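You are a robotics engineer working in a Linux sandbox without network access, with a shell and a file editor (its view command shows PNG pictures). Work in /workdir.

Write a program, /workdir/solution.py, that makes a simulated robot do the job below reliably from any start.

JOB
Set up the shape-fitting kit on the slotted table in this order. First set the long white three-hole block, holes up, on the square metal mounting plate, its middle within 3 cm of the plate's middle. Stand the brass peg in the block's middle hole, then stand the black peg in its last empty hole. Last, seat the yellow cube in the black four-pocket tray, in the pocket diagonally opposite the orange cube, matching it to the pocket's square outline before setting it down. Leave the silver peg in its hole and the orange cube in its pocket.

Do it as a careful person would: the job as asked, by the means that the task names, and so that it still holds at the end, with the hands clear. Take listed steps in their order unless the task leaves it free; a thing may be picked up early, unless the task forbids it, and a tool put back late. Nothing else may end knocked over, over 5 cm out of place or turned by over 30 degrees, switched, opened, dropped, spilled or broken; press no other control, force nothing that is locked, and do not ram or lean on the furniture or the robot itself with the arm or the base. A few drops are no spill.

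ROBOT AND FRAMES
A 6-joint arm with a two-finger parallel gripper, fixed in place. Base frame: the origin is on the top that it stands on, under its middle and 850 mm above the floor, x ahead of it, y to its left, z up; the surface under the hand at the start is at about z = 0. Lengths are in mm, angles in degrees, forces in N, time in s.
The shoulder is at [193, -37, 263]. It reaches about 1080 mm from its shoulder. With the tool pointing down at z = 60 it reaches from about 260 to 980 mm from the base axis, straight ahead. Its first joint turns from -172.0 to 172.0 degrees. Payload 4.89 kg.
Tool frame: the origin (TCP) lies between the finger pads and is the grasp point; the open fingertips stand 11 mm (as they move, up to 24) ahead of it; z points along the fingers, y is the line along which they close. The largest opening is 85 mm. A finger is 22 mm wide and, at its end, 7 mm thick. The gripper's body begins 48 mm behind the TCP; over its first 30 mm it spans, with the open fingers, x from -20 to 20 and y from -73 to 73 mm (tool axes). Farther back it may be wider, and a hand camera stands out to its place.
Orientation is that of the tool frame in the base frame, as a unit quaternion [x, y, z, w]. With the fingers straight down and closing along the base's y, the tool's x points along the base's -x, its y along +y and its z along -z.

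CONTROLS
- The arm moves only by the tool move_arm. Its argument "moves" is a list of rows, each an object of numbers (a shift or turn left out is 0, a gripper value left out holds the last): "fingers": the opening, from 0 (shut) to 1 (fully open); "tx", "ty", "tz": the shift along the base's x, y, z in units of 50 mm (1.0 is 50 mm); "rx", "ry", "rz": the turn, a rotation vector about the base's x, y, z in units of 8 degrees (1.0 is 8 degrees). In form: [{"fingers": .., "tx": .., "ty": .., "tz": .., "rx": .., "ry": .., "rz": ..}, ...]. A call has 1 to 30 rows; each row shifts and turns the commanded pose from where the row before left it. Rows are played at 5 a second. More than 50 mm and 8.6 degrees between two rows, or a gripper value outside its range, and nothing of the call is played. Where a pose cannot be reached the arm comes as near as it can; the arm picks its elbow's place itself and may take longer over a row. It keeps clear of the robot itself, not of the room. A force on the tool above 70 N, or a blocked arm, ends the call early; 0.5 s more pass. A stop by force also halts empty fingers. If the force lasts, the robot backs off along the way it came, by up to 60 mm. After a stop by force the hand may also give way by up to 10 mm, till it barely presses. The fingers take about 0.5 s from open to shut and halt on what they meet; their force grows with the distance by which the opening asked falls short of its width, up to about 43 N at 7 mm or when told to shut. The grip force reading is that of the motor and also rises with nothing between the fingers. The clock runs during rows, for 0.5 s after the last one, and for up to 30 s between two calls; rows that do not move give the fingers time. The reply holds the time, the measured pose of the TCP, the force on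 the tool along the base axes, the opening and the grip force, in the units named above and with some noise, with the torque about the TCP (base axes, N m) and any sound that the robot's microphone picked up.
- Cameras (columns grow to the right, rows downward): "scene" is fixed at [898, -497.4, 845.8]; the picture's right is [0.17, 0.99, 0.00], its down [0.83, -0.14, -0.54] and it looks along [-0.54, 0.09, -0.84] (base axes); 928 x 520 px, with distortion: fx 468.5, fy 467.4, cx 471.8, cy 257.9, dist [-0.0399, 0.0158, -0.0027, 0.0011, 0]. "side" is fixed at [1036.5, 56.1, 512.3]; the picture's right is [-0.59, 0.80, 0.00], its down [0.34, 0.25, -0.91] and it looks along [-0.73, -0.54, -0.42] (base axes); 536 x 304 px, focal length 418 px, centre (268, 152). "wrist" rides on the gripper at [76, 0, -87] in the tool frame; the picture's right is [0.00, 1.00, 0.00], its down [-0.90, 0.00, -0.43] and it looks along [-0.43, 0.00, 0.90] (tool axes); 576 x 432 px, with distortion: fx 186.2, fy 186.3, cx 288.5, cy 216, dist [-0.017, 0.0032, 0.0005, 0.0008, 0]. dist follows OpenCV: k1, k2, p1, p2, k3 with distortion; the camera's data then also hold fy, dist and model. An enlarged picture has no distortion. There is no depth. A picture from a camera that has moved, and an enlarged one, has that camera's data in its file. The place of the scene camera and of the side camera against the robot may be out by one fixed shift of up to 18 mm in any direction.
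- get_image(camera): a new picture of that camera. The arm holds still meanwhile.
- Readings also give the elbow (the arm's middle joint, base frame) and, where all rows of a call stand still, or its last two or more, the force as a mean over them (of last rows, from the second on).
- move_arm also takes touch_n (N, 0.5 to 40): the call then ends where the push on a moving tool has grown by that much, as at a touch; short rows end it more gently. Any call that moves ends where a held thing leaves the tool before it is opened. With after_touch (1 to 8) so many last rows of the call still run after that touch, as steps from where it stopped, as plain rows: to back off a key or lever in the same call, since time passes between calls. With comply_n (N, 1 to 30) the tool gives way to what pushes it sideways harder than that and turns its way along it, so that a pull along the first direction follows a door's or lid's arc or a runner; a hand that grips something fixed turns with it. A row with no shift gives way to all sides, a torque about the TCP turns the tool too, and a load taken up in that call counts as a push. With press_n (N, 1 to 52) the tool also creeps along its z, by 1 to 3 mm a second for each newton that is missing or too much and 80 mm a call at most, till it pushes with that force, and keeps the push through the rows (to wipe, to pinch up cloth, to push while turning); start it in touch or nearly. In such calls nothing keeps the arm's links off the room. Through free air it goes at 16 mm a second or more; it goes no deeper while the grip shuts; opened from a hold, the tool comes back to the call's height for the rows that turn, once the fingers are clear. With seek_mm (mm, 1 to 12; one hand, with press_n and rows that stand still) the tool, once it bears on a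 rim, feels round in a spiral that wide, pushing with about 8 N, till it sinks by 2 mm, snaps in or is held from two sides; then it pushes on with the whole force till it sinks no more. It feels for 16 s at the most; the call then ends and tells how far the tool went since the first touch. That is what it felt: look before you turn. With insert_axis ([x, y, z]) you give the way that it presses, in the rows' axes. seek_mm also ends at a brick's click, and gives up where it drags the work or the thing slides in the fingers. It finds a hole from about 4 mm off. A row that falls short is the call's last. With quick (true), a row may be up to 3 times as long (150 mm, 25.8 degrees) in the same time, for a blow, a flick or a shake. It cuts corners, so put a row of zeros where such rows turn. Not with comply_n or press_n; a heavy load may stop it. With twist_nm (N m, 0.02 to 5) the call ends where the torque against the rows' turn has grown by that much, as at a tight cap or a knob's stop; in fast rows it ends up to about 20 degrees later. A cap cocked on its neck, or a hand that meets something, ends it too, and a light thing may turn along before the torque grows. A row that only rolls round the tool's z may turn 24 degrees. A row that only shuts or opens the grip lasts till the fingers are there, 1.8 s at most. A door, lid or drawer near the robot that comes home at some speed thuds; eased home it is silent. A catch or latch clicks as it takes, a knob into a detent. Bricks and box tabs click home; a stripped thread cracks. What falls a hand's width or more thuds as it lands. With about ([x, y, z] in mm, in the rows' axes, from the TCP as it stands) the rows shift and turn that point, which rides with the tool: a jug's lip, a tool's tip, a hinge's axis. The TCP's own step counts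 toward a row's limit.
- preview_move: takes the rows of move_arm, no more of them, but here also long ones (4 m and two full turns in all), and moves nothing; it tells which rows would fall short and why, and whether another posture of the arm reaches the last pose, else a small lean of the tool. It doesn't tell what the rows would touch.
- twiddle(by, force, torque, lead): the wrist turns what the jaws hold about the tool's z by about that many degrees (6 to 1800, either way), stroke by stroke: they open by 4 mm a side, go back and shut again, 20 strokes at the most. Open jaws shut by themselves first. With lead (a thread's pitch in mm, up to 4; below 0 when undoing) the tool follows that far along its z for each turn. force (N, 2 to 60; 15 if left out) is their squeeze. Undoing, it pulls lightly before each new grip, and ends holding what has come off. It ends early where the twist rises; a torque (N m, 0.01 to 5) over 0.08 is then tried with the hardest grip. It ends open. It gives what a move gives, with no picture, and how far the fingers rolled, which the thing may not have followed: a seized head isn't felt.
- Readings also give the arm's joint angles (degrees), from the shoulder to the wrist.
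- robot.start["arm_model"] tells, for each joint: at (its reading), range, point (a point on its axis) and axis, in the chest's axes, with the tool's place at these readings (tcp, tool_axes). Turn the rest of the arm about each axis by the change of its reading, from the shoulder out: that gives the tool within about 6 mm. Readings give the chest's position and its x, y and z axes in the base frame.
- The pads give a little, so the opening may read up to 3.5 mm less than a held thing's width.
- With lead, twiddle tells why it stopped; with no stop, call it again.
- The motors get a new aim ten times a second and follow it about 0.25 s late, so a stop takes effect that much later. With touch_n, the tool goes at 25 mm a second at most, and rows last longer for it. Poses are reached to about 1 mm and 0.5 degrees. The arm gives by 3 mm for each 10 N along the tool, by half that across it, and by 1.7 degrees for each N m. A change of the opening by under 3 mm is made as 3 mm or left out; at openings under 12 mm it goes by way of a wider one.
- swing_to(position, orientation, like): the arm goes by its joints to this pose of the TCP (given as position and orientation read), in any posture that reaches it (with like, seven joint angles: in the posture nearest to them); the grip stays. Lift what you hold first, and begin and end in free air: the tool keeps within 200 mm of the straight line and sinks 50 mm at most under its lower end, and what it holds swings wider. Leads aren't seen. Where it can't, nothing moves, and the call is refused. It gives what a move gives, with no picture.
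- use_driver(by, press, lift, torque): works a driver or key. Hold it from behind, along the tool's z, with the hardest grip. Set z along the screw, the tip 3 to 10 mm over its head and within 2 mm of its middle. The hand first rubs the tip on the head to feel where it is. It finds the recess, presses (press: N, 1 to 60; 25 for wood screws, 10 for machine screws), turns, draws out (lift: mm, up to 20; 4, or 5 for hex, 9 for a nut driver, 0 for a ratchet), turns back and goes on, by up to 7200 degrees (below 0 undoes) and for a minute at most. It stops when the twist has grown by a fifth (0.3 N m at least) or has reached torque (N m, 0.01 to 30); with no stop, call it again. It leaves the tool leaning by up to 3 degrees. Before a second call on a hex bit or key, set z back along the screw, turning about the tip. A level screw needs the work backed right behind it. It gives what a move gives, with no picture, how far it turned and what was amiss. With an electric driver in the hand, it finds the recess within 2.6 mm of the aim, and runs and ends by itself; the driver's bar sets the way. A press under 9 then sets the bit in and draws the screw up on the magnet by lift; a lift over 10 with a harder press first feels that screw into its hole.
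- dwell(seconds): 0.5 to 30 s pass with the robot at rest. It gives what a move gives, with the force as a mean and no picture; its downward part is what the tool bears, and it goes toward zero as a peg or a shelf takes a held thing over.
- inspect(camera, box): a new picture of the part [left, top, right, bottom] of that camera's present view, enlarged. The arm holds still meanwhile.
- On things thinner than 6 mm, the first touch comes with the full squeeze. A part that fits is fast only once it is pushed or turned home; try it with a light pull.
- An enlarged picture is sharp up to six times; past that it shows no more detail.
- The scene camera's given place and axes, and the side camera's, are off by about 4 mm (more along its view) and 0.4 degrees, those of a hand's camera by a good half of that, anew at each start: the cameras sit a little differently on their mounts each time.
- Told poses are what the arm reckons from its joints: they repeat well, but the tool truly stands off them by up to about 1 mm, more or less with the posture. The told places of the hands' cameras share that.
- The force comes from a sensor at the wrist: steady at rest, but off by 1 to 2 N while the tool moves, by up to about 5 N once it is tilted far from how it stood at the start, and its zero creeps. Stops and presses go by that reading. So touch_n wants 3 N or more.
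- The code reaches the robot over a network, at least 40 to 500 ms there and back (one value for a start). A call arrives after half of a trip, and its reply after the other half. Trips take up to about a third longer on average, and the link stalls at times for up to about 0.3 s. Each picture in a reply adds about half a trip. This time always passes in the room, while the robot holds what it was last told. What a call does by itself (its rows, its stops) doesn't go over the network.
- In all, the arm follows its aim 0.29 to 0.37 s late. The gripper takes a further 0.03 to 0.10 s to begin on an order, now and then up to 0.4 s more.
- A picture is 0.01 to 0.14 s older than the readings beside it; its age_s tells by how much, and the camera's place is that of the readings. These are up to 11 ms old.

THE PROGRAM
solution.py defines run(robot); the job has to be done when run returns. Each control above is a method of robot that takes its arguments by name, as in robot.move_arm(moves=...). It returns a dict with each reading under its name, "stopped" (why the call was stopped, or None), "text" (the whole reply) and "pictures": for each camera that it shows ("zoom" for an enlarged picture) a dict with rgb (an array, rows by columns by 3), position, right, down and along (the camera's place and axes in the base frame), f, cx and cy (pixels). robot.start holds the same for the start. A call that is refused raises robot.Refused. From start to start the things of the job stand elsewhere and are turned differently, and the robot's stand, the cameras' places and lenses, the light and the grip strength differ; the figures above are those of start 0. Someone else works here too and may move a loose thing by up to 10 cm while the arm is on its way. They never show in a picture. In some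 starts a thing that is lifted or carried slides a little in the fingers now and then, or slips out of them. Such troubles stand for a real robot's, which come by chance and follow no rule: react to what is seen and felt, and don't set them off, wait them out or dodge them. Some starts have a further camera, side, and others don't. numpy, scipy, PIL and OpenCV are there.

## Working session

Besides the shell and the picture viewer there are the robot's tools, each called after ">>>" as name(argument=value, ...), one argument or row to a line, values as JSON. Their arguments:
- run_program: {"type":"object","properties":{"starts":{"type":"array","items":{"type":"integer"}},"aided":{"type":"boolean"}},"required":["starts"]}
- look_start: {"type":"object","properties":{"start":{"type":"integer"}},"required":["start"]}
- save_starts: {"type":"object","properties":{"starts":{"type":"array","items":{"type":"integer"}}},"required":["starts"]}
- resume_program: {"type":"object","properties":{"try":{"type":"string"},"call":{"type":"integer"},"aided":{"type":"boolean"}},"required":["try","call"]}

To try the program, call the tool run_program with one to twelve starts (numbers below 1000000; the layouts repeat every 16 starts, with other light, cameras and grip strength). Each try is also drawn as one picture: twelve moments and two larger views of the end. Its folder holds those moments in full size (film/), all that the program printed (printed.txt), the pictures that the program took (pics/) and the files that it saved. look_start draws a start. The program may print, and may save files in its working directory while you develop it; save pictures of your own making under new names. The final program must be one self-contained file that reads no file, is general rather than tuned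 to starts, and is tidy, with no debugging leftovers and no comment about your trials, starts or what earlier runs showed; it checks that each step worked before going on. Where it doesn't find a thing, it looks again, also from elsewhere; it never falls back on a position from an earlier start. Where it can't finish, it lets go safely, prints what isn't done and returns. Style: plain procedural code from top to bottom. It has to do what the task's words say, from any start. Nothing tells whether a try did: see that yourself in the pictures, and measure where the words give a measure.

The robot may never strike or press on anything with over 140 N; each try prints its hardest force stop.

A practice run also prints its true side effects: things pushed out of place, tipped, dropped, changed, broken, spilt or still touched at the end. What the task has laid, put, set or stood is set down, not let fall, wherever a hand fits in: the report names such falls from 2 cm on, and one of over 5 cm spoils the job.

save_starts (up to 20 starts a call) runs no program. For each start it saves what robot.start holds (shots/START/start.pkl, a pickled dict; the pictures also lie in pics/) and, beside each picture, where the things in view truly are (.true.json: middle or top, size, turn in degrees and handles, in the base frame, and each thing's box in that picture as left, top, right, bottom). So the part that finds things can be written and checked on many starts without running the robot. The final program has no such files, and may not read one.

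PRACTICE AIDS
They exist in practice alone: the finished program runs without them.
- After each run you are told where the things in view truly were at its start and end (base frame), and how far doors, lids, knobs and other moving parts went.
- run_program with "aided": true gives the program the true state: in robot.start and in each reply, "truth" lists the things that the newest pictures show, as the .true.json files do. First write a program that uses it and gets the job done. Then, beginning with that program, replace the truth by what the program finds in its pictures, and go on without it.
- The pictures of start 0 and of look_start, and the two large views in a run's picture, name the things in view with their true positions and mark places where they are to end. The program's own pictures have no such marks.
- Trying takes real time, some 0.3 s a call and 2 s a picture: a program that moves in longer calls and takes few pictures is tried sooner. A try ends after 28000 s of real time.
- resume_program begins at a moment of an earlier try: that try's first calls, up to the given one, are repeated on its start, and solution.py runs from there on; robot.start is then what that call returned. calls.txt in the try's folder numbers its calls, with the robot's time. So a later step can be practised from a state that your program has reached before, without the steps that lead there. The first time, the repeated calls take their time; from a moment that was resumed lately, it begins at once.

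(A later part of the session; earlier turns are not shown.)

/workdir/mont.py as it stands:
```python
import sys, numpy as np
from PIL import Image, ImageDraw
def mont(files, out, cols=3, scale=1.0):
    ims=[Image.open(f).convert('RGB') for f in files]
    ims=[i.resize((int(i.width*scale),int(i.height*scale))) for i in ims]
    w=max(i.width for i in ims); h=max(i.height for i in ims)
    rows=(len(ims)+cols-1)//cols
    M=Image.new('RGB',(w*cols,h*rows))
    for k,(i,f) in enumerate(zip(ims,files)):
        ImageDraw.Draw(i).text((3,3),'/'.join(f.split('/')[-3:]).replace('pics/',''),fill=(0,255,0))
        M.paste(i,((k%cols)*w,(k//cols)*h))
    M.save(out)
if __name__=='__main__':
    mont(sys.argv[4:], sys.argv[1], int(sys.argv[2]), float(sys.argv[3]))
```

View /workdir/pics/a.png

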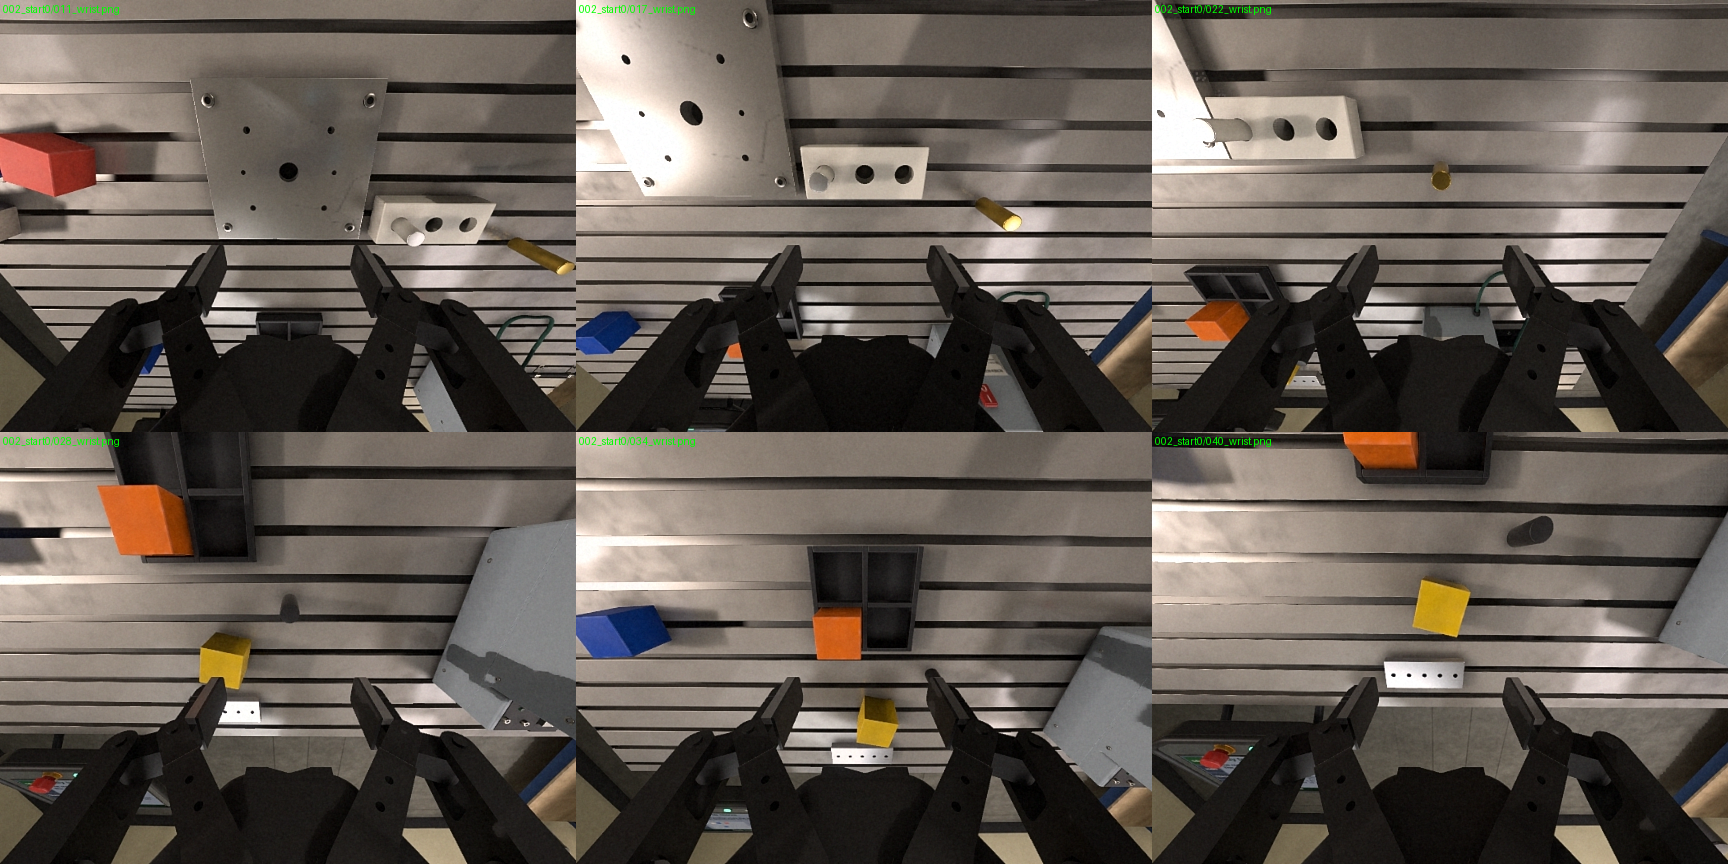

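View /workdir/pics/b.png

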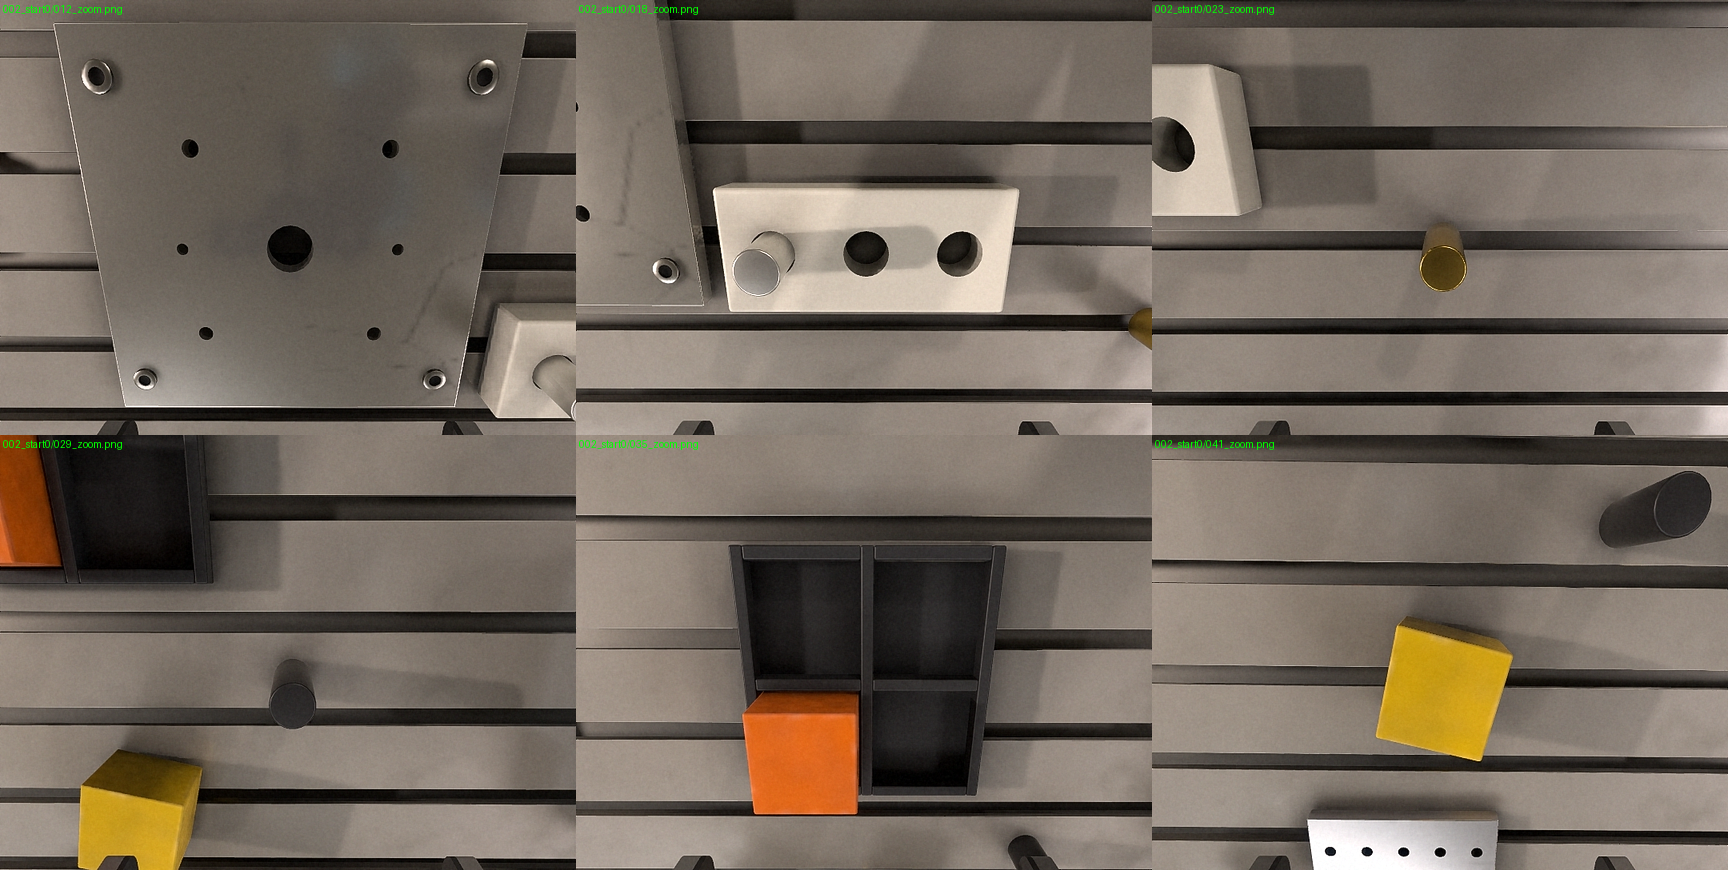

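View /workdir/runs/002_start0/pics/004_zoom.png

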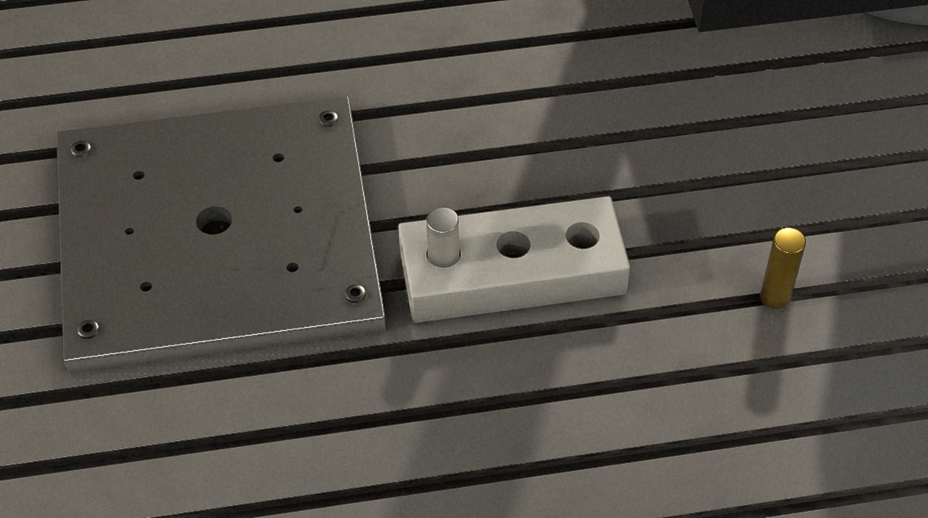

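```bash
cd /workdir; cat > solution.py <<'EOF'
import numpy as np, pickle, time
from scipy.spatial.transform import Rotation as Rot

def down(yaw):
    return Rot.from_euler('z', yaw, degrees=True) * Rot.from_quat([0,1,0,0])

def rows_to(p0, R0, p1, R1, step=45., turn=8.):
    d = np.asarray(p1,float) - p0
    rv = np.degrees((R1*R0.inv()).as_rotvec())
    n = int(max(1, np.ceil(np.linalg.norm(d)/step), np.ceil(np.linalg.norm(rv)/turn)))
    return [dict(tx=d[0]/n/50, ty=d[1]/n/50, tz=d[2]/n/50, rx=rv[0]/n/8, ry=rv[1]/n/8, rz=rv[2]/n/8) for _ in range(n)]

def run(robot):
    st = robot.start
    cmd = [np.array(st['position']), Rot.from_quat(st['orientation'])]
    f = open('log.txt','w')
    def rep(r, tag=''):
        print(tag, r['clock'], np.round(cmd[0],1), np.round(r['position']-cmd[0],1), np.round(np.degrees((Rot.from_quat(r['orientation'])*cmd[1].inv()).as_rotvec()),2), r['ft_force'], r['finger_gap'], r['stopped'], file=f)
    def go(p, R, **kw):
        rows = rows_to(cmd[0], cmd[1], p, R)
        while rows:
            r = robot.move_arm(moves=rows[:30], **kw); rows = rows[30:]
        cmd[:] = np.array(p,float), R
        rep(r)
        return r
    sc = st['pictures']['scene']
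    def zoom(p, half=90):
        d = np.array(p) - sc['position']
        u = sc['cx']+sc['f']*d@sc['right']/(d@sc['along']); v = sc['cy']+sc['f']*d@sc['down']/(d@sc['along'])
        robot.inspect(camera='scene', box=[int(u-half), int(v-half), int(u+half), int(v+half)])
    go([600,-450,300], down(-10))
    for k in range(2): rep(robot.move_arm(moves=[dict(tx=0)]), 'still')
    for d in [.3,.3,.3,.3,-.3,-.3,-.3,-.3,1,1,-1,-1]:
        go(cmd[0]+[d,0,0], cmd[1])
    for d in [.3,.3,.3,.3,-.3,-.3,-.3,-.3]:
        go(cmd[0]+[0,d,0], cmd[1])
    for y in [-9.7,-9.4,-9.1,-9.4,-9.7,-10]:
        go(cmd[0], down(y))
    # gripper seen side-on from the scene camera
    p = np.array([560,-440,230.])
    a = sc['along']
    for yaw in (-10, 80):
        R = Rot.from_rotvec(np.radians(50)*np.array(sc['right'])) * down(yaw)
        go(p, down(yaw)); go(p, R)
        for g in (1, .75, .45, .24):
            r = robot.move_arm(moves=[dict(fingers=g)]*3); rep(r, 'fingers %.2f'%g)
            print(r['position'], r['orientation'], r['finger_gap'], file=f)
            zoom(p - 70*R.apply([0,0,1]), 100)
            if yaw == -10: robot.get_image(camera='wrist')
        robot.move_arm(moves=[dict(fingers=1)]*3)
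        go(p, down(yaw))
    go([560,-440,230], down(0))
    go([560,-440,40], down(0))
    robot.move_arm(moves=[dict(fingers=.24)]*3)
    r = robot.move_arm(moves=[dict(tz=-.1)]*8, touch_n=4); rep(r,'touch'); print(r['text'], file=f)
    rep(robot.move_arm(moves=[dict(tx=0)]), 'still')
    rep(robot.move_arm(moves=[dict(tz=.2)]), 'up10')
    rep(robot.move_arm(moves=[dict(tz=1)]*3), 'up150')
    f.close()
EOF
```

```text
(no output)
```

>>> run_program(
  starts=[0],
)

```text
start 0: the program ran to its end; ended at 72 s after 64 calls; force stops 0; side effects: none; picture: runs/003_start0/film.png
truly, at the start (base frame, mm): peg block middle [278.0, -364.0, 15.0], turned 90.0 degrees; mounting plate top [215.0, -551.0, 15.0], turned 90.0 degrees; brass peg middle [325.0, -200.0, 30.0], turned 90.0 degrees; peg block's middle hole top [278.0, -364.0, 5.0], turned 90.0 degrees; plastic peg middle [653.0, -449.0, 30.0], turned -37.0 degrees; peg block's right hole top [278.0, -319.0, 5.0], turned 90.0 degrees; yellow cube middle [724.0, -532.0, 25.0], turned -13.0 degrees; pallet's back right pocket top [516.0, -520.0, 4.0], turned 90.0 degrees; aluminium peg middle [278.0, -409.0, 35.0], turned 90.0 degrees; red cube middle [202.0, -824.0, 25.0], turned 68.0 degrees
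truly, at the end (base frame, mm): peg block middle [278.0, -364.0, 15.0], turned 90.0 degrees; mounting plate top [215.0, -551.0, 15.0], turned 90.0 degrees; brass peg middle [325.0, -200.0, 30.0], turned 90.0 degrees; peg block's middle hole top [278.0, -364.0, 5.0], turned 90.0 degrees; plastic peg middle [653.0, -449.0, 30.0], turned -37.0 degrees; peg block's right hole top [278.0, -319.0, 5.0], turned 90.0 degrees; yellow cube middle [724.0, -532.0, 25.0], turned -13.0 degrees; pallet's back right pocket top [516.0, -520.0, 4.0], turned 90.0 degrees; orange cube middle [575.0, -579.0, 29.0], turned 90.0 degrees; cube pallet middle [545.0, -550.0, 9.0], turned 90.0 degrees; feeder power switch middle [571.0, -191.0, 115.0], turned to -12.0 degrees (shut -12.0, open 12.0); socket screw middle [654.0, -201.0, 104.0], turned 95.0 degrees; socket screw middle [610.0, -176.0, 104.0], turned 173.0 degrees; hopper lid middle [653.0, -171.0, 148.0], turned to -0.0 degrees (shut 0.0, open 110.0); socket screw middle [645.0, -147.0, 104.0], turned 125.0 degrees; screw feeder middle [670.0, -171.0, 75.0], turned 90.0 degrees
truly, parts that move: feeder power switch turns from -12 (shut) to 12 (open) degrees: -12 at the start, -12 to -12 on the way, -12 at the end; hopper lid turns from 0 (shut) to 110 (open) degrees: -0 at the start, -0 to -0 on the way, -0 at the end
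```

```bash
cd /workdir/runs/003_start0; cut -c1-130 log.txt; ls pics/*zoom.png | wc -l; cd /workdir; python3 mont.py pics/a.png 4 0.6 runs/003_start0/pics/*zoom.png
```

```text
 4.2 [ 600. -450.  300.] [-0.8 -1.   0.4] [-0.24 -0.09  0.24] [0.3, 0.2, -0.3] 85.3 None
still 5.9 [ 600. -450.  300.] [-0.6  0.2  0. ] [-0.24 -0.09  0.24] [-0.1, 0.3, -0.3] 85.3 None
still 6.8 [ 600. -450.  300.] [-0.7  0.1  0.1] [-0.24 -0.09  0.24] [0.2, -0.1, -0.1] 85.3 None
 7.7 [ 600.3 -450.   300. ] [-0.9  0.1  0.1] [-0.24 -0.09  0.24] [0.1, 0.2, -0.4] 85.3 None
 8.6 [ 600.6 -450.   300. ] [-0.4  0.   0.1] [-0.24 -0.09  0.24] [0.0, -0.2, 0.0] 85.3 None
 9.5 [ 600.9 -450.   300. ] [-0.8 -0.1  0.1] [-0.24 -0.09  0.24] [0.2, 0.0, 0.0] 85.3 None
 10.4 [ 601.2 -450.   300. ] [-1.1 -0.1  0.1] [-0.24 -0.09  0.24] [-0.1, -0.5, 0.3] 85.3 None
 11.3 [ 600.9 -450.   300. ] [-0.8 -0.1  0.1] [-0.24 -0.09  0.24] [0.2, -0.4, 0.1] 85.3 None
 12.2 [ 600.6 -450.   300. ] [-0.5 -0.1  0.1] [-0.24 -0.09  0.24] [0.0, -0.5, 0.0] 85.3 None
 13.1 [ 600.3 -450.   300. ] [-0.2 -0.1  0.1] [-0.24 -0.09  0.24] [0.3, -0.3, -0.1] 85.3 None
 14.0 [ 600. -450.  300.] [-0.7  0.1  0.2] [-0.24 -0.09  0.24] [0.0, -0.4, 0.1] 85.3 None
 14.9 [ 601. -450.  300.] [-0.5 -0.1  0.1] [-0.24 -0.09  0.24] [0.0, -0.4, -0.3] 85.3 None
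 15.8 [ 602. -450.  300.] [-0.6 -0.1 -0.1] [-0.24 -0.09  0.24] [0.0, 0.3, -0.1] 85.3 None
 16.7 [ 601. -450.  300.] [-0.6  0.   0.1] [-0.24 -0.09  0.24] [0.1, -0.1, 0.5] 85.3 None
 17.6 [ 600. -450.  300.] [-0.5  0.1 -0.1] [-0.24 -0.09  0.24] [0.5, 0.1, -0.1] 85.3 None
 18.5 [ 600.  -449.7  300. ] [-0.4 -0.1  0. ] [-0.24 -0.09  0.24] [0.2, -0.3, -0.5] 85.3 None
 19.5 [ 600.  -449.4  300. ] [-0.4 -0.4  0. ] [-0.24 -0.09  0.24] [0.2, -0.2, -0.7] 85.3 None
 20.4 [ 600.  -449.1  300. ] [-0.3  0.3 -0.1] [-0.24 -0.09  0.24] [0.0, -0.1, 0.0] 85.3 None
 21.3 [ 600.  -448.8  300. ] [-0.4 -0.1  0. ] [-0.24 -0.09  0.24] [0.0, 0.1, 0.0] 85.3 None
 22.2 [ 600.  -449.1  300. ] [-0.4  0.2  0. ] [-0.24 -0.09  0.24] [0.0, 0.0, 0.0] 85.3 None
 23.1 [ 600.  -449.4  300. ] [-0.4  0.5  0. ] [-0.24 -0.09  0.24] [-0.1, 0.2, -0.1] 85.3 None
 24.0 [ 600.  -449.7  300. ] [-0.5 -0.3  0.1] [-0.24 -0.09  0.24] [0.4, 0.1, -0.1] 85.3 None
 25.0 [ 600. -450.  300.] [-0.5  0.   0.1] [-0.24 -0.09  0.24] [0.4, 0.0, 0.0] 85.3 None
 25.9 [ 600. -450.  300.] [-0.5  0.   0.1] [-0.24 -0.09 -0.06] [0.5, -0.2, -0.4] 85.3 None
 26.8 [ 600. -450.  300.] [-0.5  0.   0. ] [-0.24 -0.1   0.11] [0.2, 0.0, 0.1] 85.3 None
 27.7 [ 600. -450.  300.] [-0.5  0.   0. ] [-0.24 -0.1  -0.19] [0.3, -0.3, -0.3] 85.3 None
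 28.6 [ 600. -450.  300.] [-0.5  0.   0. ] [-0.24 -0.1   0.11] [0.3, 0.2, -0.2] 85.3 None
 29.5 [ 600. -450.  300.] [-0.5  0.   0. ] [-0.24 -0.09 -0.17] [0.2, -0.2, -0.1] 85.3 None
 30.4 [ 600. -450.  300.] [-0.5  0.   0. ] [-0.24 -0.09  0.24] [0.5, 0.0, -0.3] 85.3 None
 31.5 [ 560. -440.  230.] [-0.8  0.4  0.2] [-0.01 -0.11  0.13] [0.1, 0.0, 0.2] 85.3 None
 33.7 [ 560. -440.  230.] [0.  0.1 0.3] [-0.03 -0.13  0.  ] [-0.2, 0.4, 0.6] 85.3 None
fingers 1.00 35.0 [ 560. -440.  230.] [-0.2  0.1  0.4] [ 0.13 -0.04  0.06] [0.0, 0.2, -0.2] 85.3 None
[559.8, -439.9, 230.4] [0.078, 0.903, 0.035, -0.421] 85.3
fingers 0.75 36.9 [ 560. -440.  230.] [-0.2  0.1  0.4] [ 0.13 -0.04  0.06] [0.0, 0.3, -0.3] 64.0 None
[559.8, -439.9, 230.4] [0.078, 0.903, 0.035, -0.421] 64.0
fingers 0.45 38.8 [ 560. -440.  230.] [-0.2  0.1  0.4] [ 0.13 -0.04  0.06] [-0.5, 0.3, -0.1] 38.0 None
[559.8, -439.9, 230.4] [0.078, 0.903, 0.035, -0.421] 38.0
fingers 0.24 40.6 [ 560. -440.  230.] [-0.2  0.1  0.4] [ 0.13 -0.04  0.06] [-0.4, 0.6, -0.5] 19.9 None
[559.8, -439.9, 230.4] [0.078, 0.903, 0.035, -0.421] 19.9
 45.0 [ 560. -440.  230.] [-0.7  0.  -0.2] [0.25 0.21 0.02] [0.0, -0.7, 0.3] 85.3 None
 48.1 [ 560. -440.  230.] [-0.2 -0.5 -0.2] [ 0.06 -0.25 -0.14] [-0.4, -0.1, 0.1] 85.3 None
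 50.2 [ 560. -440.  230.] [-0.4 -0.2  0.3] [-0.25 -0.33  0.35] [-0.3, -0.4, -0.6] 85.3 None
fingers 1.00 51.5 [ 560. -440.  230.] [-0.3 -0.1 -0.1] [-0.24 -0.25  0.17] [0.1, -0.6, -0.2] 85.3 None
[559.7, -440.1, 229.9] [-0.584, 0.695, 0.319, -0.274] 85.3
fingers 0.75 53.2 [ 560. -440.  230.] [-0.3 -0.2 -0.2] [-0.16  0.28  0.24] [-0.4, -0.2, 0.0] 64.0 None
[559.7, -440.2, 229.8] [-0.583, 0.693, 0.322, -0.277] 64.0
fingers 0.45 54.8 [ 560. -440.  230.] [-0.3 -0.2 -0.2] [-0.16  0.28  0.24] [-0.3, 0.1, -0.1] 38.0 None
[559.7, -440.2, 229.8] [-0.583, 0.693, 0.322, -0.277] 38.0
fingers 0.24 56.6 [ 560. -440.  230.] [-0.3 -0.2 -0.2] [-0.16  0.28  0.24] [-0.3, -0.2, 0.0] 19.9 None
[559.7, -440.2, 229.8] [-0.583, 0.693, 0.322, -0.277] 19.9
 60.5 [ 560. -440.  230.] [-0.7  0.6  0.6] [0.09 0.07 0.1 ] [-0.3, -0.5, 0.7] 84.8 None
 63.4 [ 560. -440.  230.] [-0.5  0.1 -0.1] [ 0.   -0.11  0.  ] [0.6, -0.8, 0.0] 84.8 None
 65.1 [ 560. -440.   40.] [-0.9  0.  -0.6] [0.11 0.   0.11] [0.1, 0.2, 1.0] 84.8 None
touch 68.7 [ 560. -440.   40.] [ -0.8  -0.3 -15.8] [0.11 0.   0.11] [-0.1, 0.0, 1.2] 19.9 stopped in row 5: the force on the tool 
clock: 68.7
position: [559.2, -440.3, 24.2]
orientation: [-0.001, 1.0, 0.001, 0.0]
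ft_force: [-0.1, 0.0, 1.2]
torque: [0.02, -0.02, -0.01]
finger_gap: 19.9
grip_force: 0.0
joint angles: [-53.0, 44.6, 0.0, 95.1, 139.7, 89.9, -53.1]
elbow: [245.1, -233.8, 565.0]
joints allow a turn about the tool's z of: [220.0, -120.0]
chest position: [-0.0, 0.0, 263.2]
chest axes: [[1.0, 0.0, 0.0], [0.0, 1.0, 0.0], [0.0, 0.0, 1.0]]
stopped in row 5: the force on the tool changed by as much as was asked; the commanded pose now lies on the row's line, as far alo
still 69.5 [ 560. -440.   40.] [ -0.8  -0.3 -15.7] [ 0.11 -0.11  0.11] [0.1, 0.0, 0.8] 19.9 None
up10 70.4 [ 560. -440.   40.] [-0.9  0.  -5.7] [ 0.11 -0.11  0.11] [0.0, -0.6, -0.2] 20.4 None
up150 71.7 [ 560. -440.   40.] [-8.000e-01  1.000e-01  1.442e+02] [ 0.   -0.23  0.11] [0.0, 0.3, -0.1] 20.4 None
8
```

View /workdir/pics/a.png

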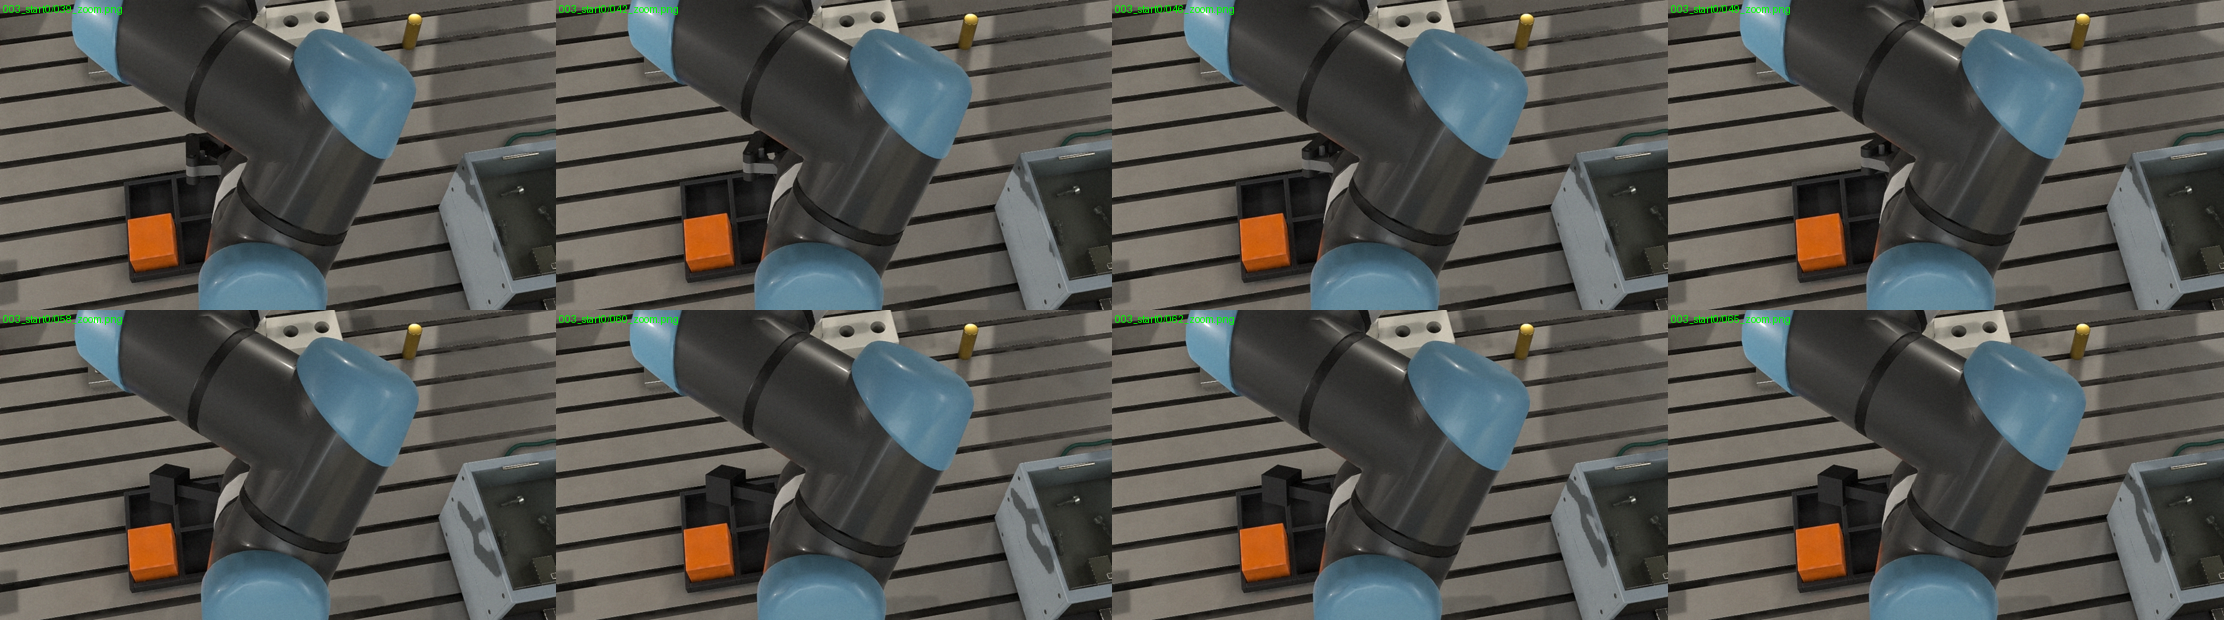

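```bash
cd /workdir; grep "stopped in row" runs/003_start0/log.txt | tail -1; python3 - <<'EOF'
s=open('solution.py').read()
a=s.index("    sc = st['pictures']['scene']")
s=s[:a]+'''    sc = st['pictures']['side']
    def zoom(p, half=90):
        d = np.array(p) - sc['position']
        u = sc['cx']+sc['f']*d@sc['right']/(d@sc['along']); v = sc['cy']+sc['f']*d@sc['down']/(d@sc['along'])
        robot.inspect(camera='side', box=[int(u-half), int(v-half), int(u+half), int(v+half)])
    p = np.array([480,-350,225.])
    for yaw in (36, -54):
        R = down(yaw)
        go(p, R)
        for g in (1, .75, .45):
            r = robot.move_arm(moves=[dict(fingers=g)]*3); rep(r, 'fingers %.2f'%g)
            zoom(p + [0,0,70], 75)
        robot.move_arm(moves=[dict(fingers=1)]*3)
    f.close()
'''
open('solution.py','w').write(s)
EOF
```

```text
stopped in row 5: the force on the tool changed by as much as was asked; the commanded pose now lies on the row's line, as far along as the tool got
```

>>> run_program(
  starts=[0],
  aided=true,
)

```text
start 0: the program ran to its end; ended at 19 s after 16 calls; force stops 0; side effects: none; picture: runs/004_start0/film.png
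truly, at the start (base frame, mm): peg block middle [278.0, -364.0, 15.0], turned 90.0 degrees; mounting plate top [215.0, -551.0, 15.0], turned 90.0 degrees; brass peg middle [325.0, -200.0, 30.0], turned 90.0 degrees; peg block's middle hole top [278.0, -364.0, 5.0], turned 90.0 degrees; plastic peg middle [653.0, -449.0, 30.0], turned -37.0 degrees; peg block's right hole top [278.0, -319.0, 5.0], turned 90.0 degrees; yellow cube middle [724.0, -532.0, 25.0], turned -13.0 degrees; pallet's back right pocket top [516.0, -520.0, 4.0], turned 90.0 degrees; aluminium peg middle [278.0, -409.0, 35.0], turned 90.0 degrees; red cube middle [202.0, -824.0, 25.0], turned 68.0 degrees
truly, at the end (base frame, mm): peg block middle [278.0, -364.0, 15.0], turned 90.0 degrees; mounting plate top [215.0, -551.0, 15.0], turned 90.0 degrees; brass peg middle [325.0, -200.0, 30.0], turned 90.0 degrees; peg block's middle hole top [278.0, -364.0, 5.0], turned 90.0 degrees; plastic peg middle [653.0, -449.0, 30.0], turned -37.0 degrees; peg block's right hole top [278.0, -319.0, 5.0], turned 90.0 degrees; yellow cube middle [724.0, -532.0, 25.0], turned -13.0 degrees; pallet's back right pocket top [516.0, -520.0, 4.0], turned 90.0 degrees; feeder power switch middle [571.0, -191.0, 115.0], turned to -12.0 degrees (shut -12.0, open 12.0); socket screw middle [610.0, -176.0, 104.0], turned 173.0 degrees; socket screw middle [654.0, -201.0, 104.0], turned 95.0 degrees; hopper lid middle [653.0, -171.0, 148.0], turned to -0.0 degrees (shut 0.0, open 110.0); aluminium peg middle [278.0, -409.0, 35.0], turned 90.0 degrees; socket screw middle [645.0, -147.0, 104.0], turned 125.0 degrees; cube pallet middle [545.0, -550.0, 9.0], turned 90.0 degrees; screw feeder middle [670.0, -171.0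, 75.0], turned 90.0 degrees
truly, parts that move: feeder power switch turns from -12 (shut) to 12 (open) degrees: -12 at the start, -12 to -12 on the way, -12 at the end; hopper lid turns from 0 (shut) to 110 (open) degrees: -0 at the start, -0 to -0 on the way, -0 at the end
```

```bash
cd /workdir; cat > util.py <<'EOF'
import json, numpy as np, cv2, glob, pickle
from PIL import Image
def load(png):
    d=json.load(open(png[:-4]+'.json'))
    for k in ('position','right','down','along','dist'):
        if k in d: d[k]=np.array(d[k],float)
    d['rgb']=np.array(Image.open(png).convert('RGB'))
    return d
def proj(c,P):
    d=np.asarray(P,float)-c['position']; z=d@c['along']; x=d@c['right']/z; y=d@c['down']/z
    if 'dist' in c:
        k1,k2,p1,p2,k3=c['dist']; r=x*x+y*y; g=1+r*(k1+r*(k2+r*k3))
        x,y=x*g+2*p1*x*y+p2*(r+2*x*x), y*g+p1*(r+2*y*y)+2*p2*x*y
    return np.stack([c['cx']+c['f']*x, c['cy']+c.get('fy',c['f'])*y],-1)
def plane(c,o,a,b,ra,rb,s=2,grid=20,gamma=0.6):
    A,B=np.meshgrid(np.arange(ra[0],ra[1],1/s),np.arange(rb[0],rb[1],1/s))
    uv=(proj(c,np.array(o)+A[...,None]*np.array(a)+B[...,None]*np.array(b))-.5).astype(np.float32)
    im=cv2.remap(c['rgb'],uv[...,0],uv[...,1],cv2.INTER_LINEAR)
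    im=(255*(im/255.)**gamma).astype(np.uint8)
    if grid:
        ov=im.copy()
        for x in range(int(np.ceil(ra[0]/grid))*grid,ra[1],grid):
            cv2.line(ov,(int((x-ra[0])*s),0),(int((x-ra[0])*s),9999),(255,0,0) if x==0 else (0,255,0),1); cv2.putText(im,str(x),(int((x-ra[0])*s),10),0,.3,(255,255,0))
        for y in range(int(np.ceil(rb[0]/grid))*grid,rb[1],grid):
            cv2.line(ov,(0,int((y-rb[0])*s)),(9999,int((y-rb[0])*s)),(255,0,0) if y==0 else (0,255,0),1); cv2.putText(im,str(y),(0,int((y-rb[0])*s)),0,.3,(255,255,0))
        im=cv2.addWeighted(im,.75,ov,.25,0)
    return im
EOF
python3 -c "
from util import *
fs=sorted(glob.glob('runs/004_start0/pics/*zoom.png'))
a=np.radians(126); h=[np.cos(a),np.sin(a),0]
ims=[plane(load(fs[k]),[480,-350,225],h,[0,0,-1],(-120,120),(-170,40),s=2) for k in (0,1,2,5)]
Image.fromarray(np.hstack(ims)).save('pics/a.png')
ims=[]
for s in (0,6,11):
    c=pickle.load(open(f'shots/{s}/start.pkl','rb'))['pictures']['scene']
    ims.append(plane(c,[0,0,100],[1,0,0],[0,1,0],(-250,250),(-350,200),s=1.2,grid=50))
Image.fromarray(np.hstack(ims)).save('pics/b.png')
"
```

```text
(no output)
```

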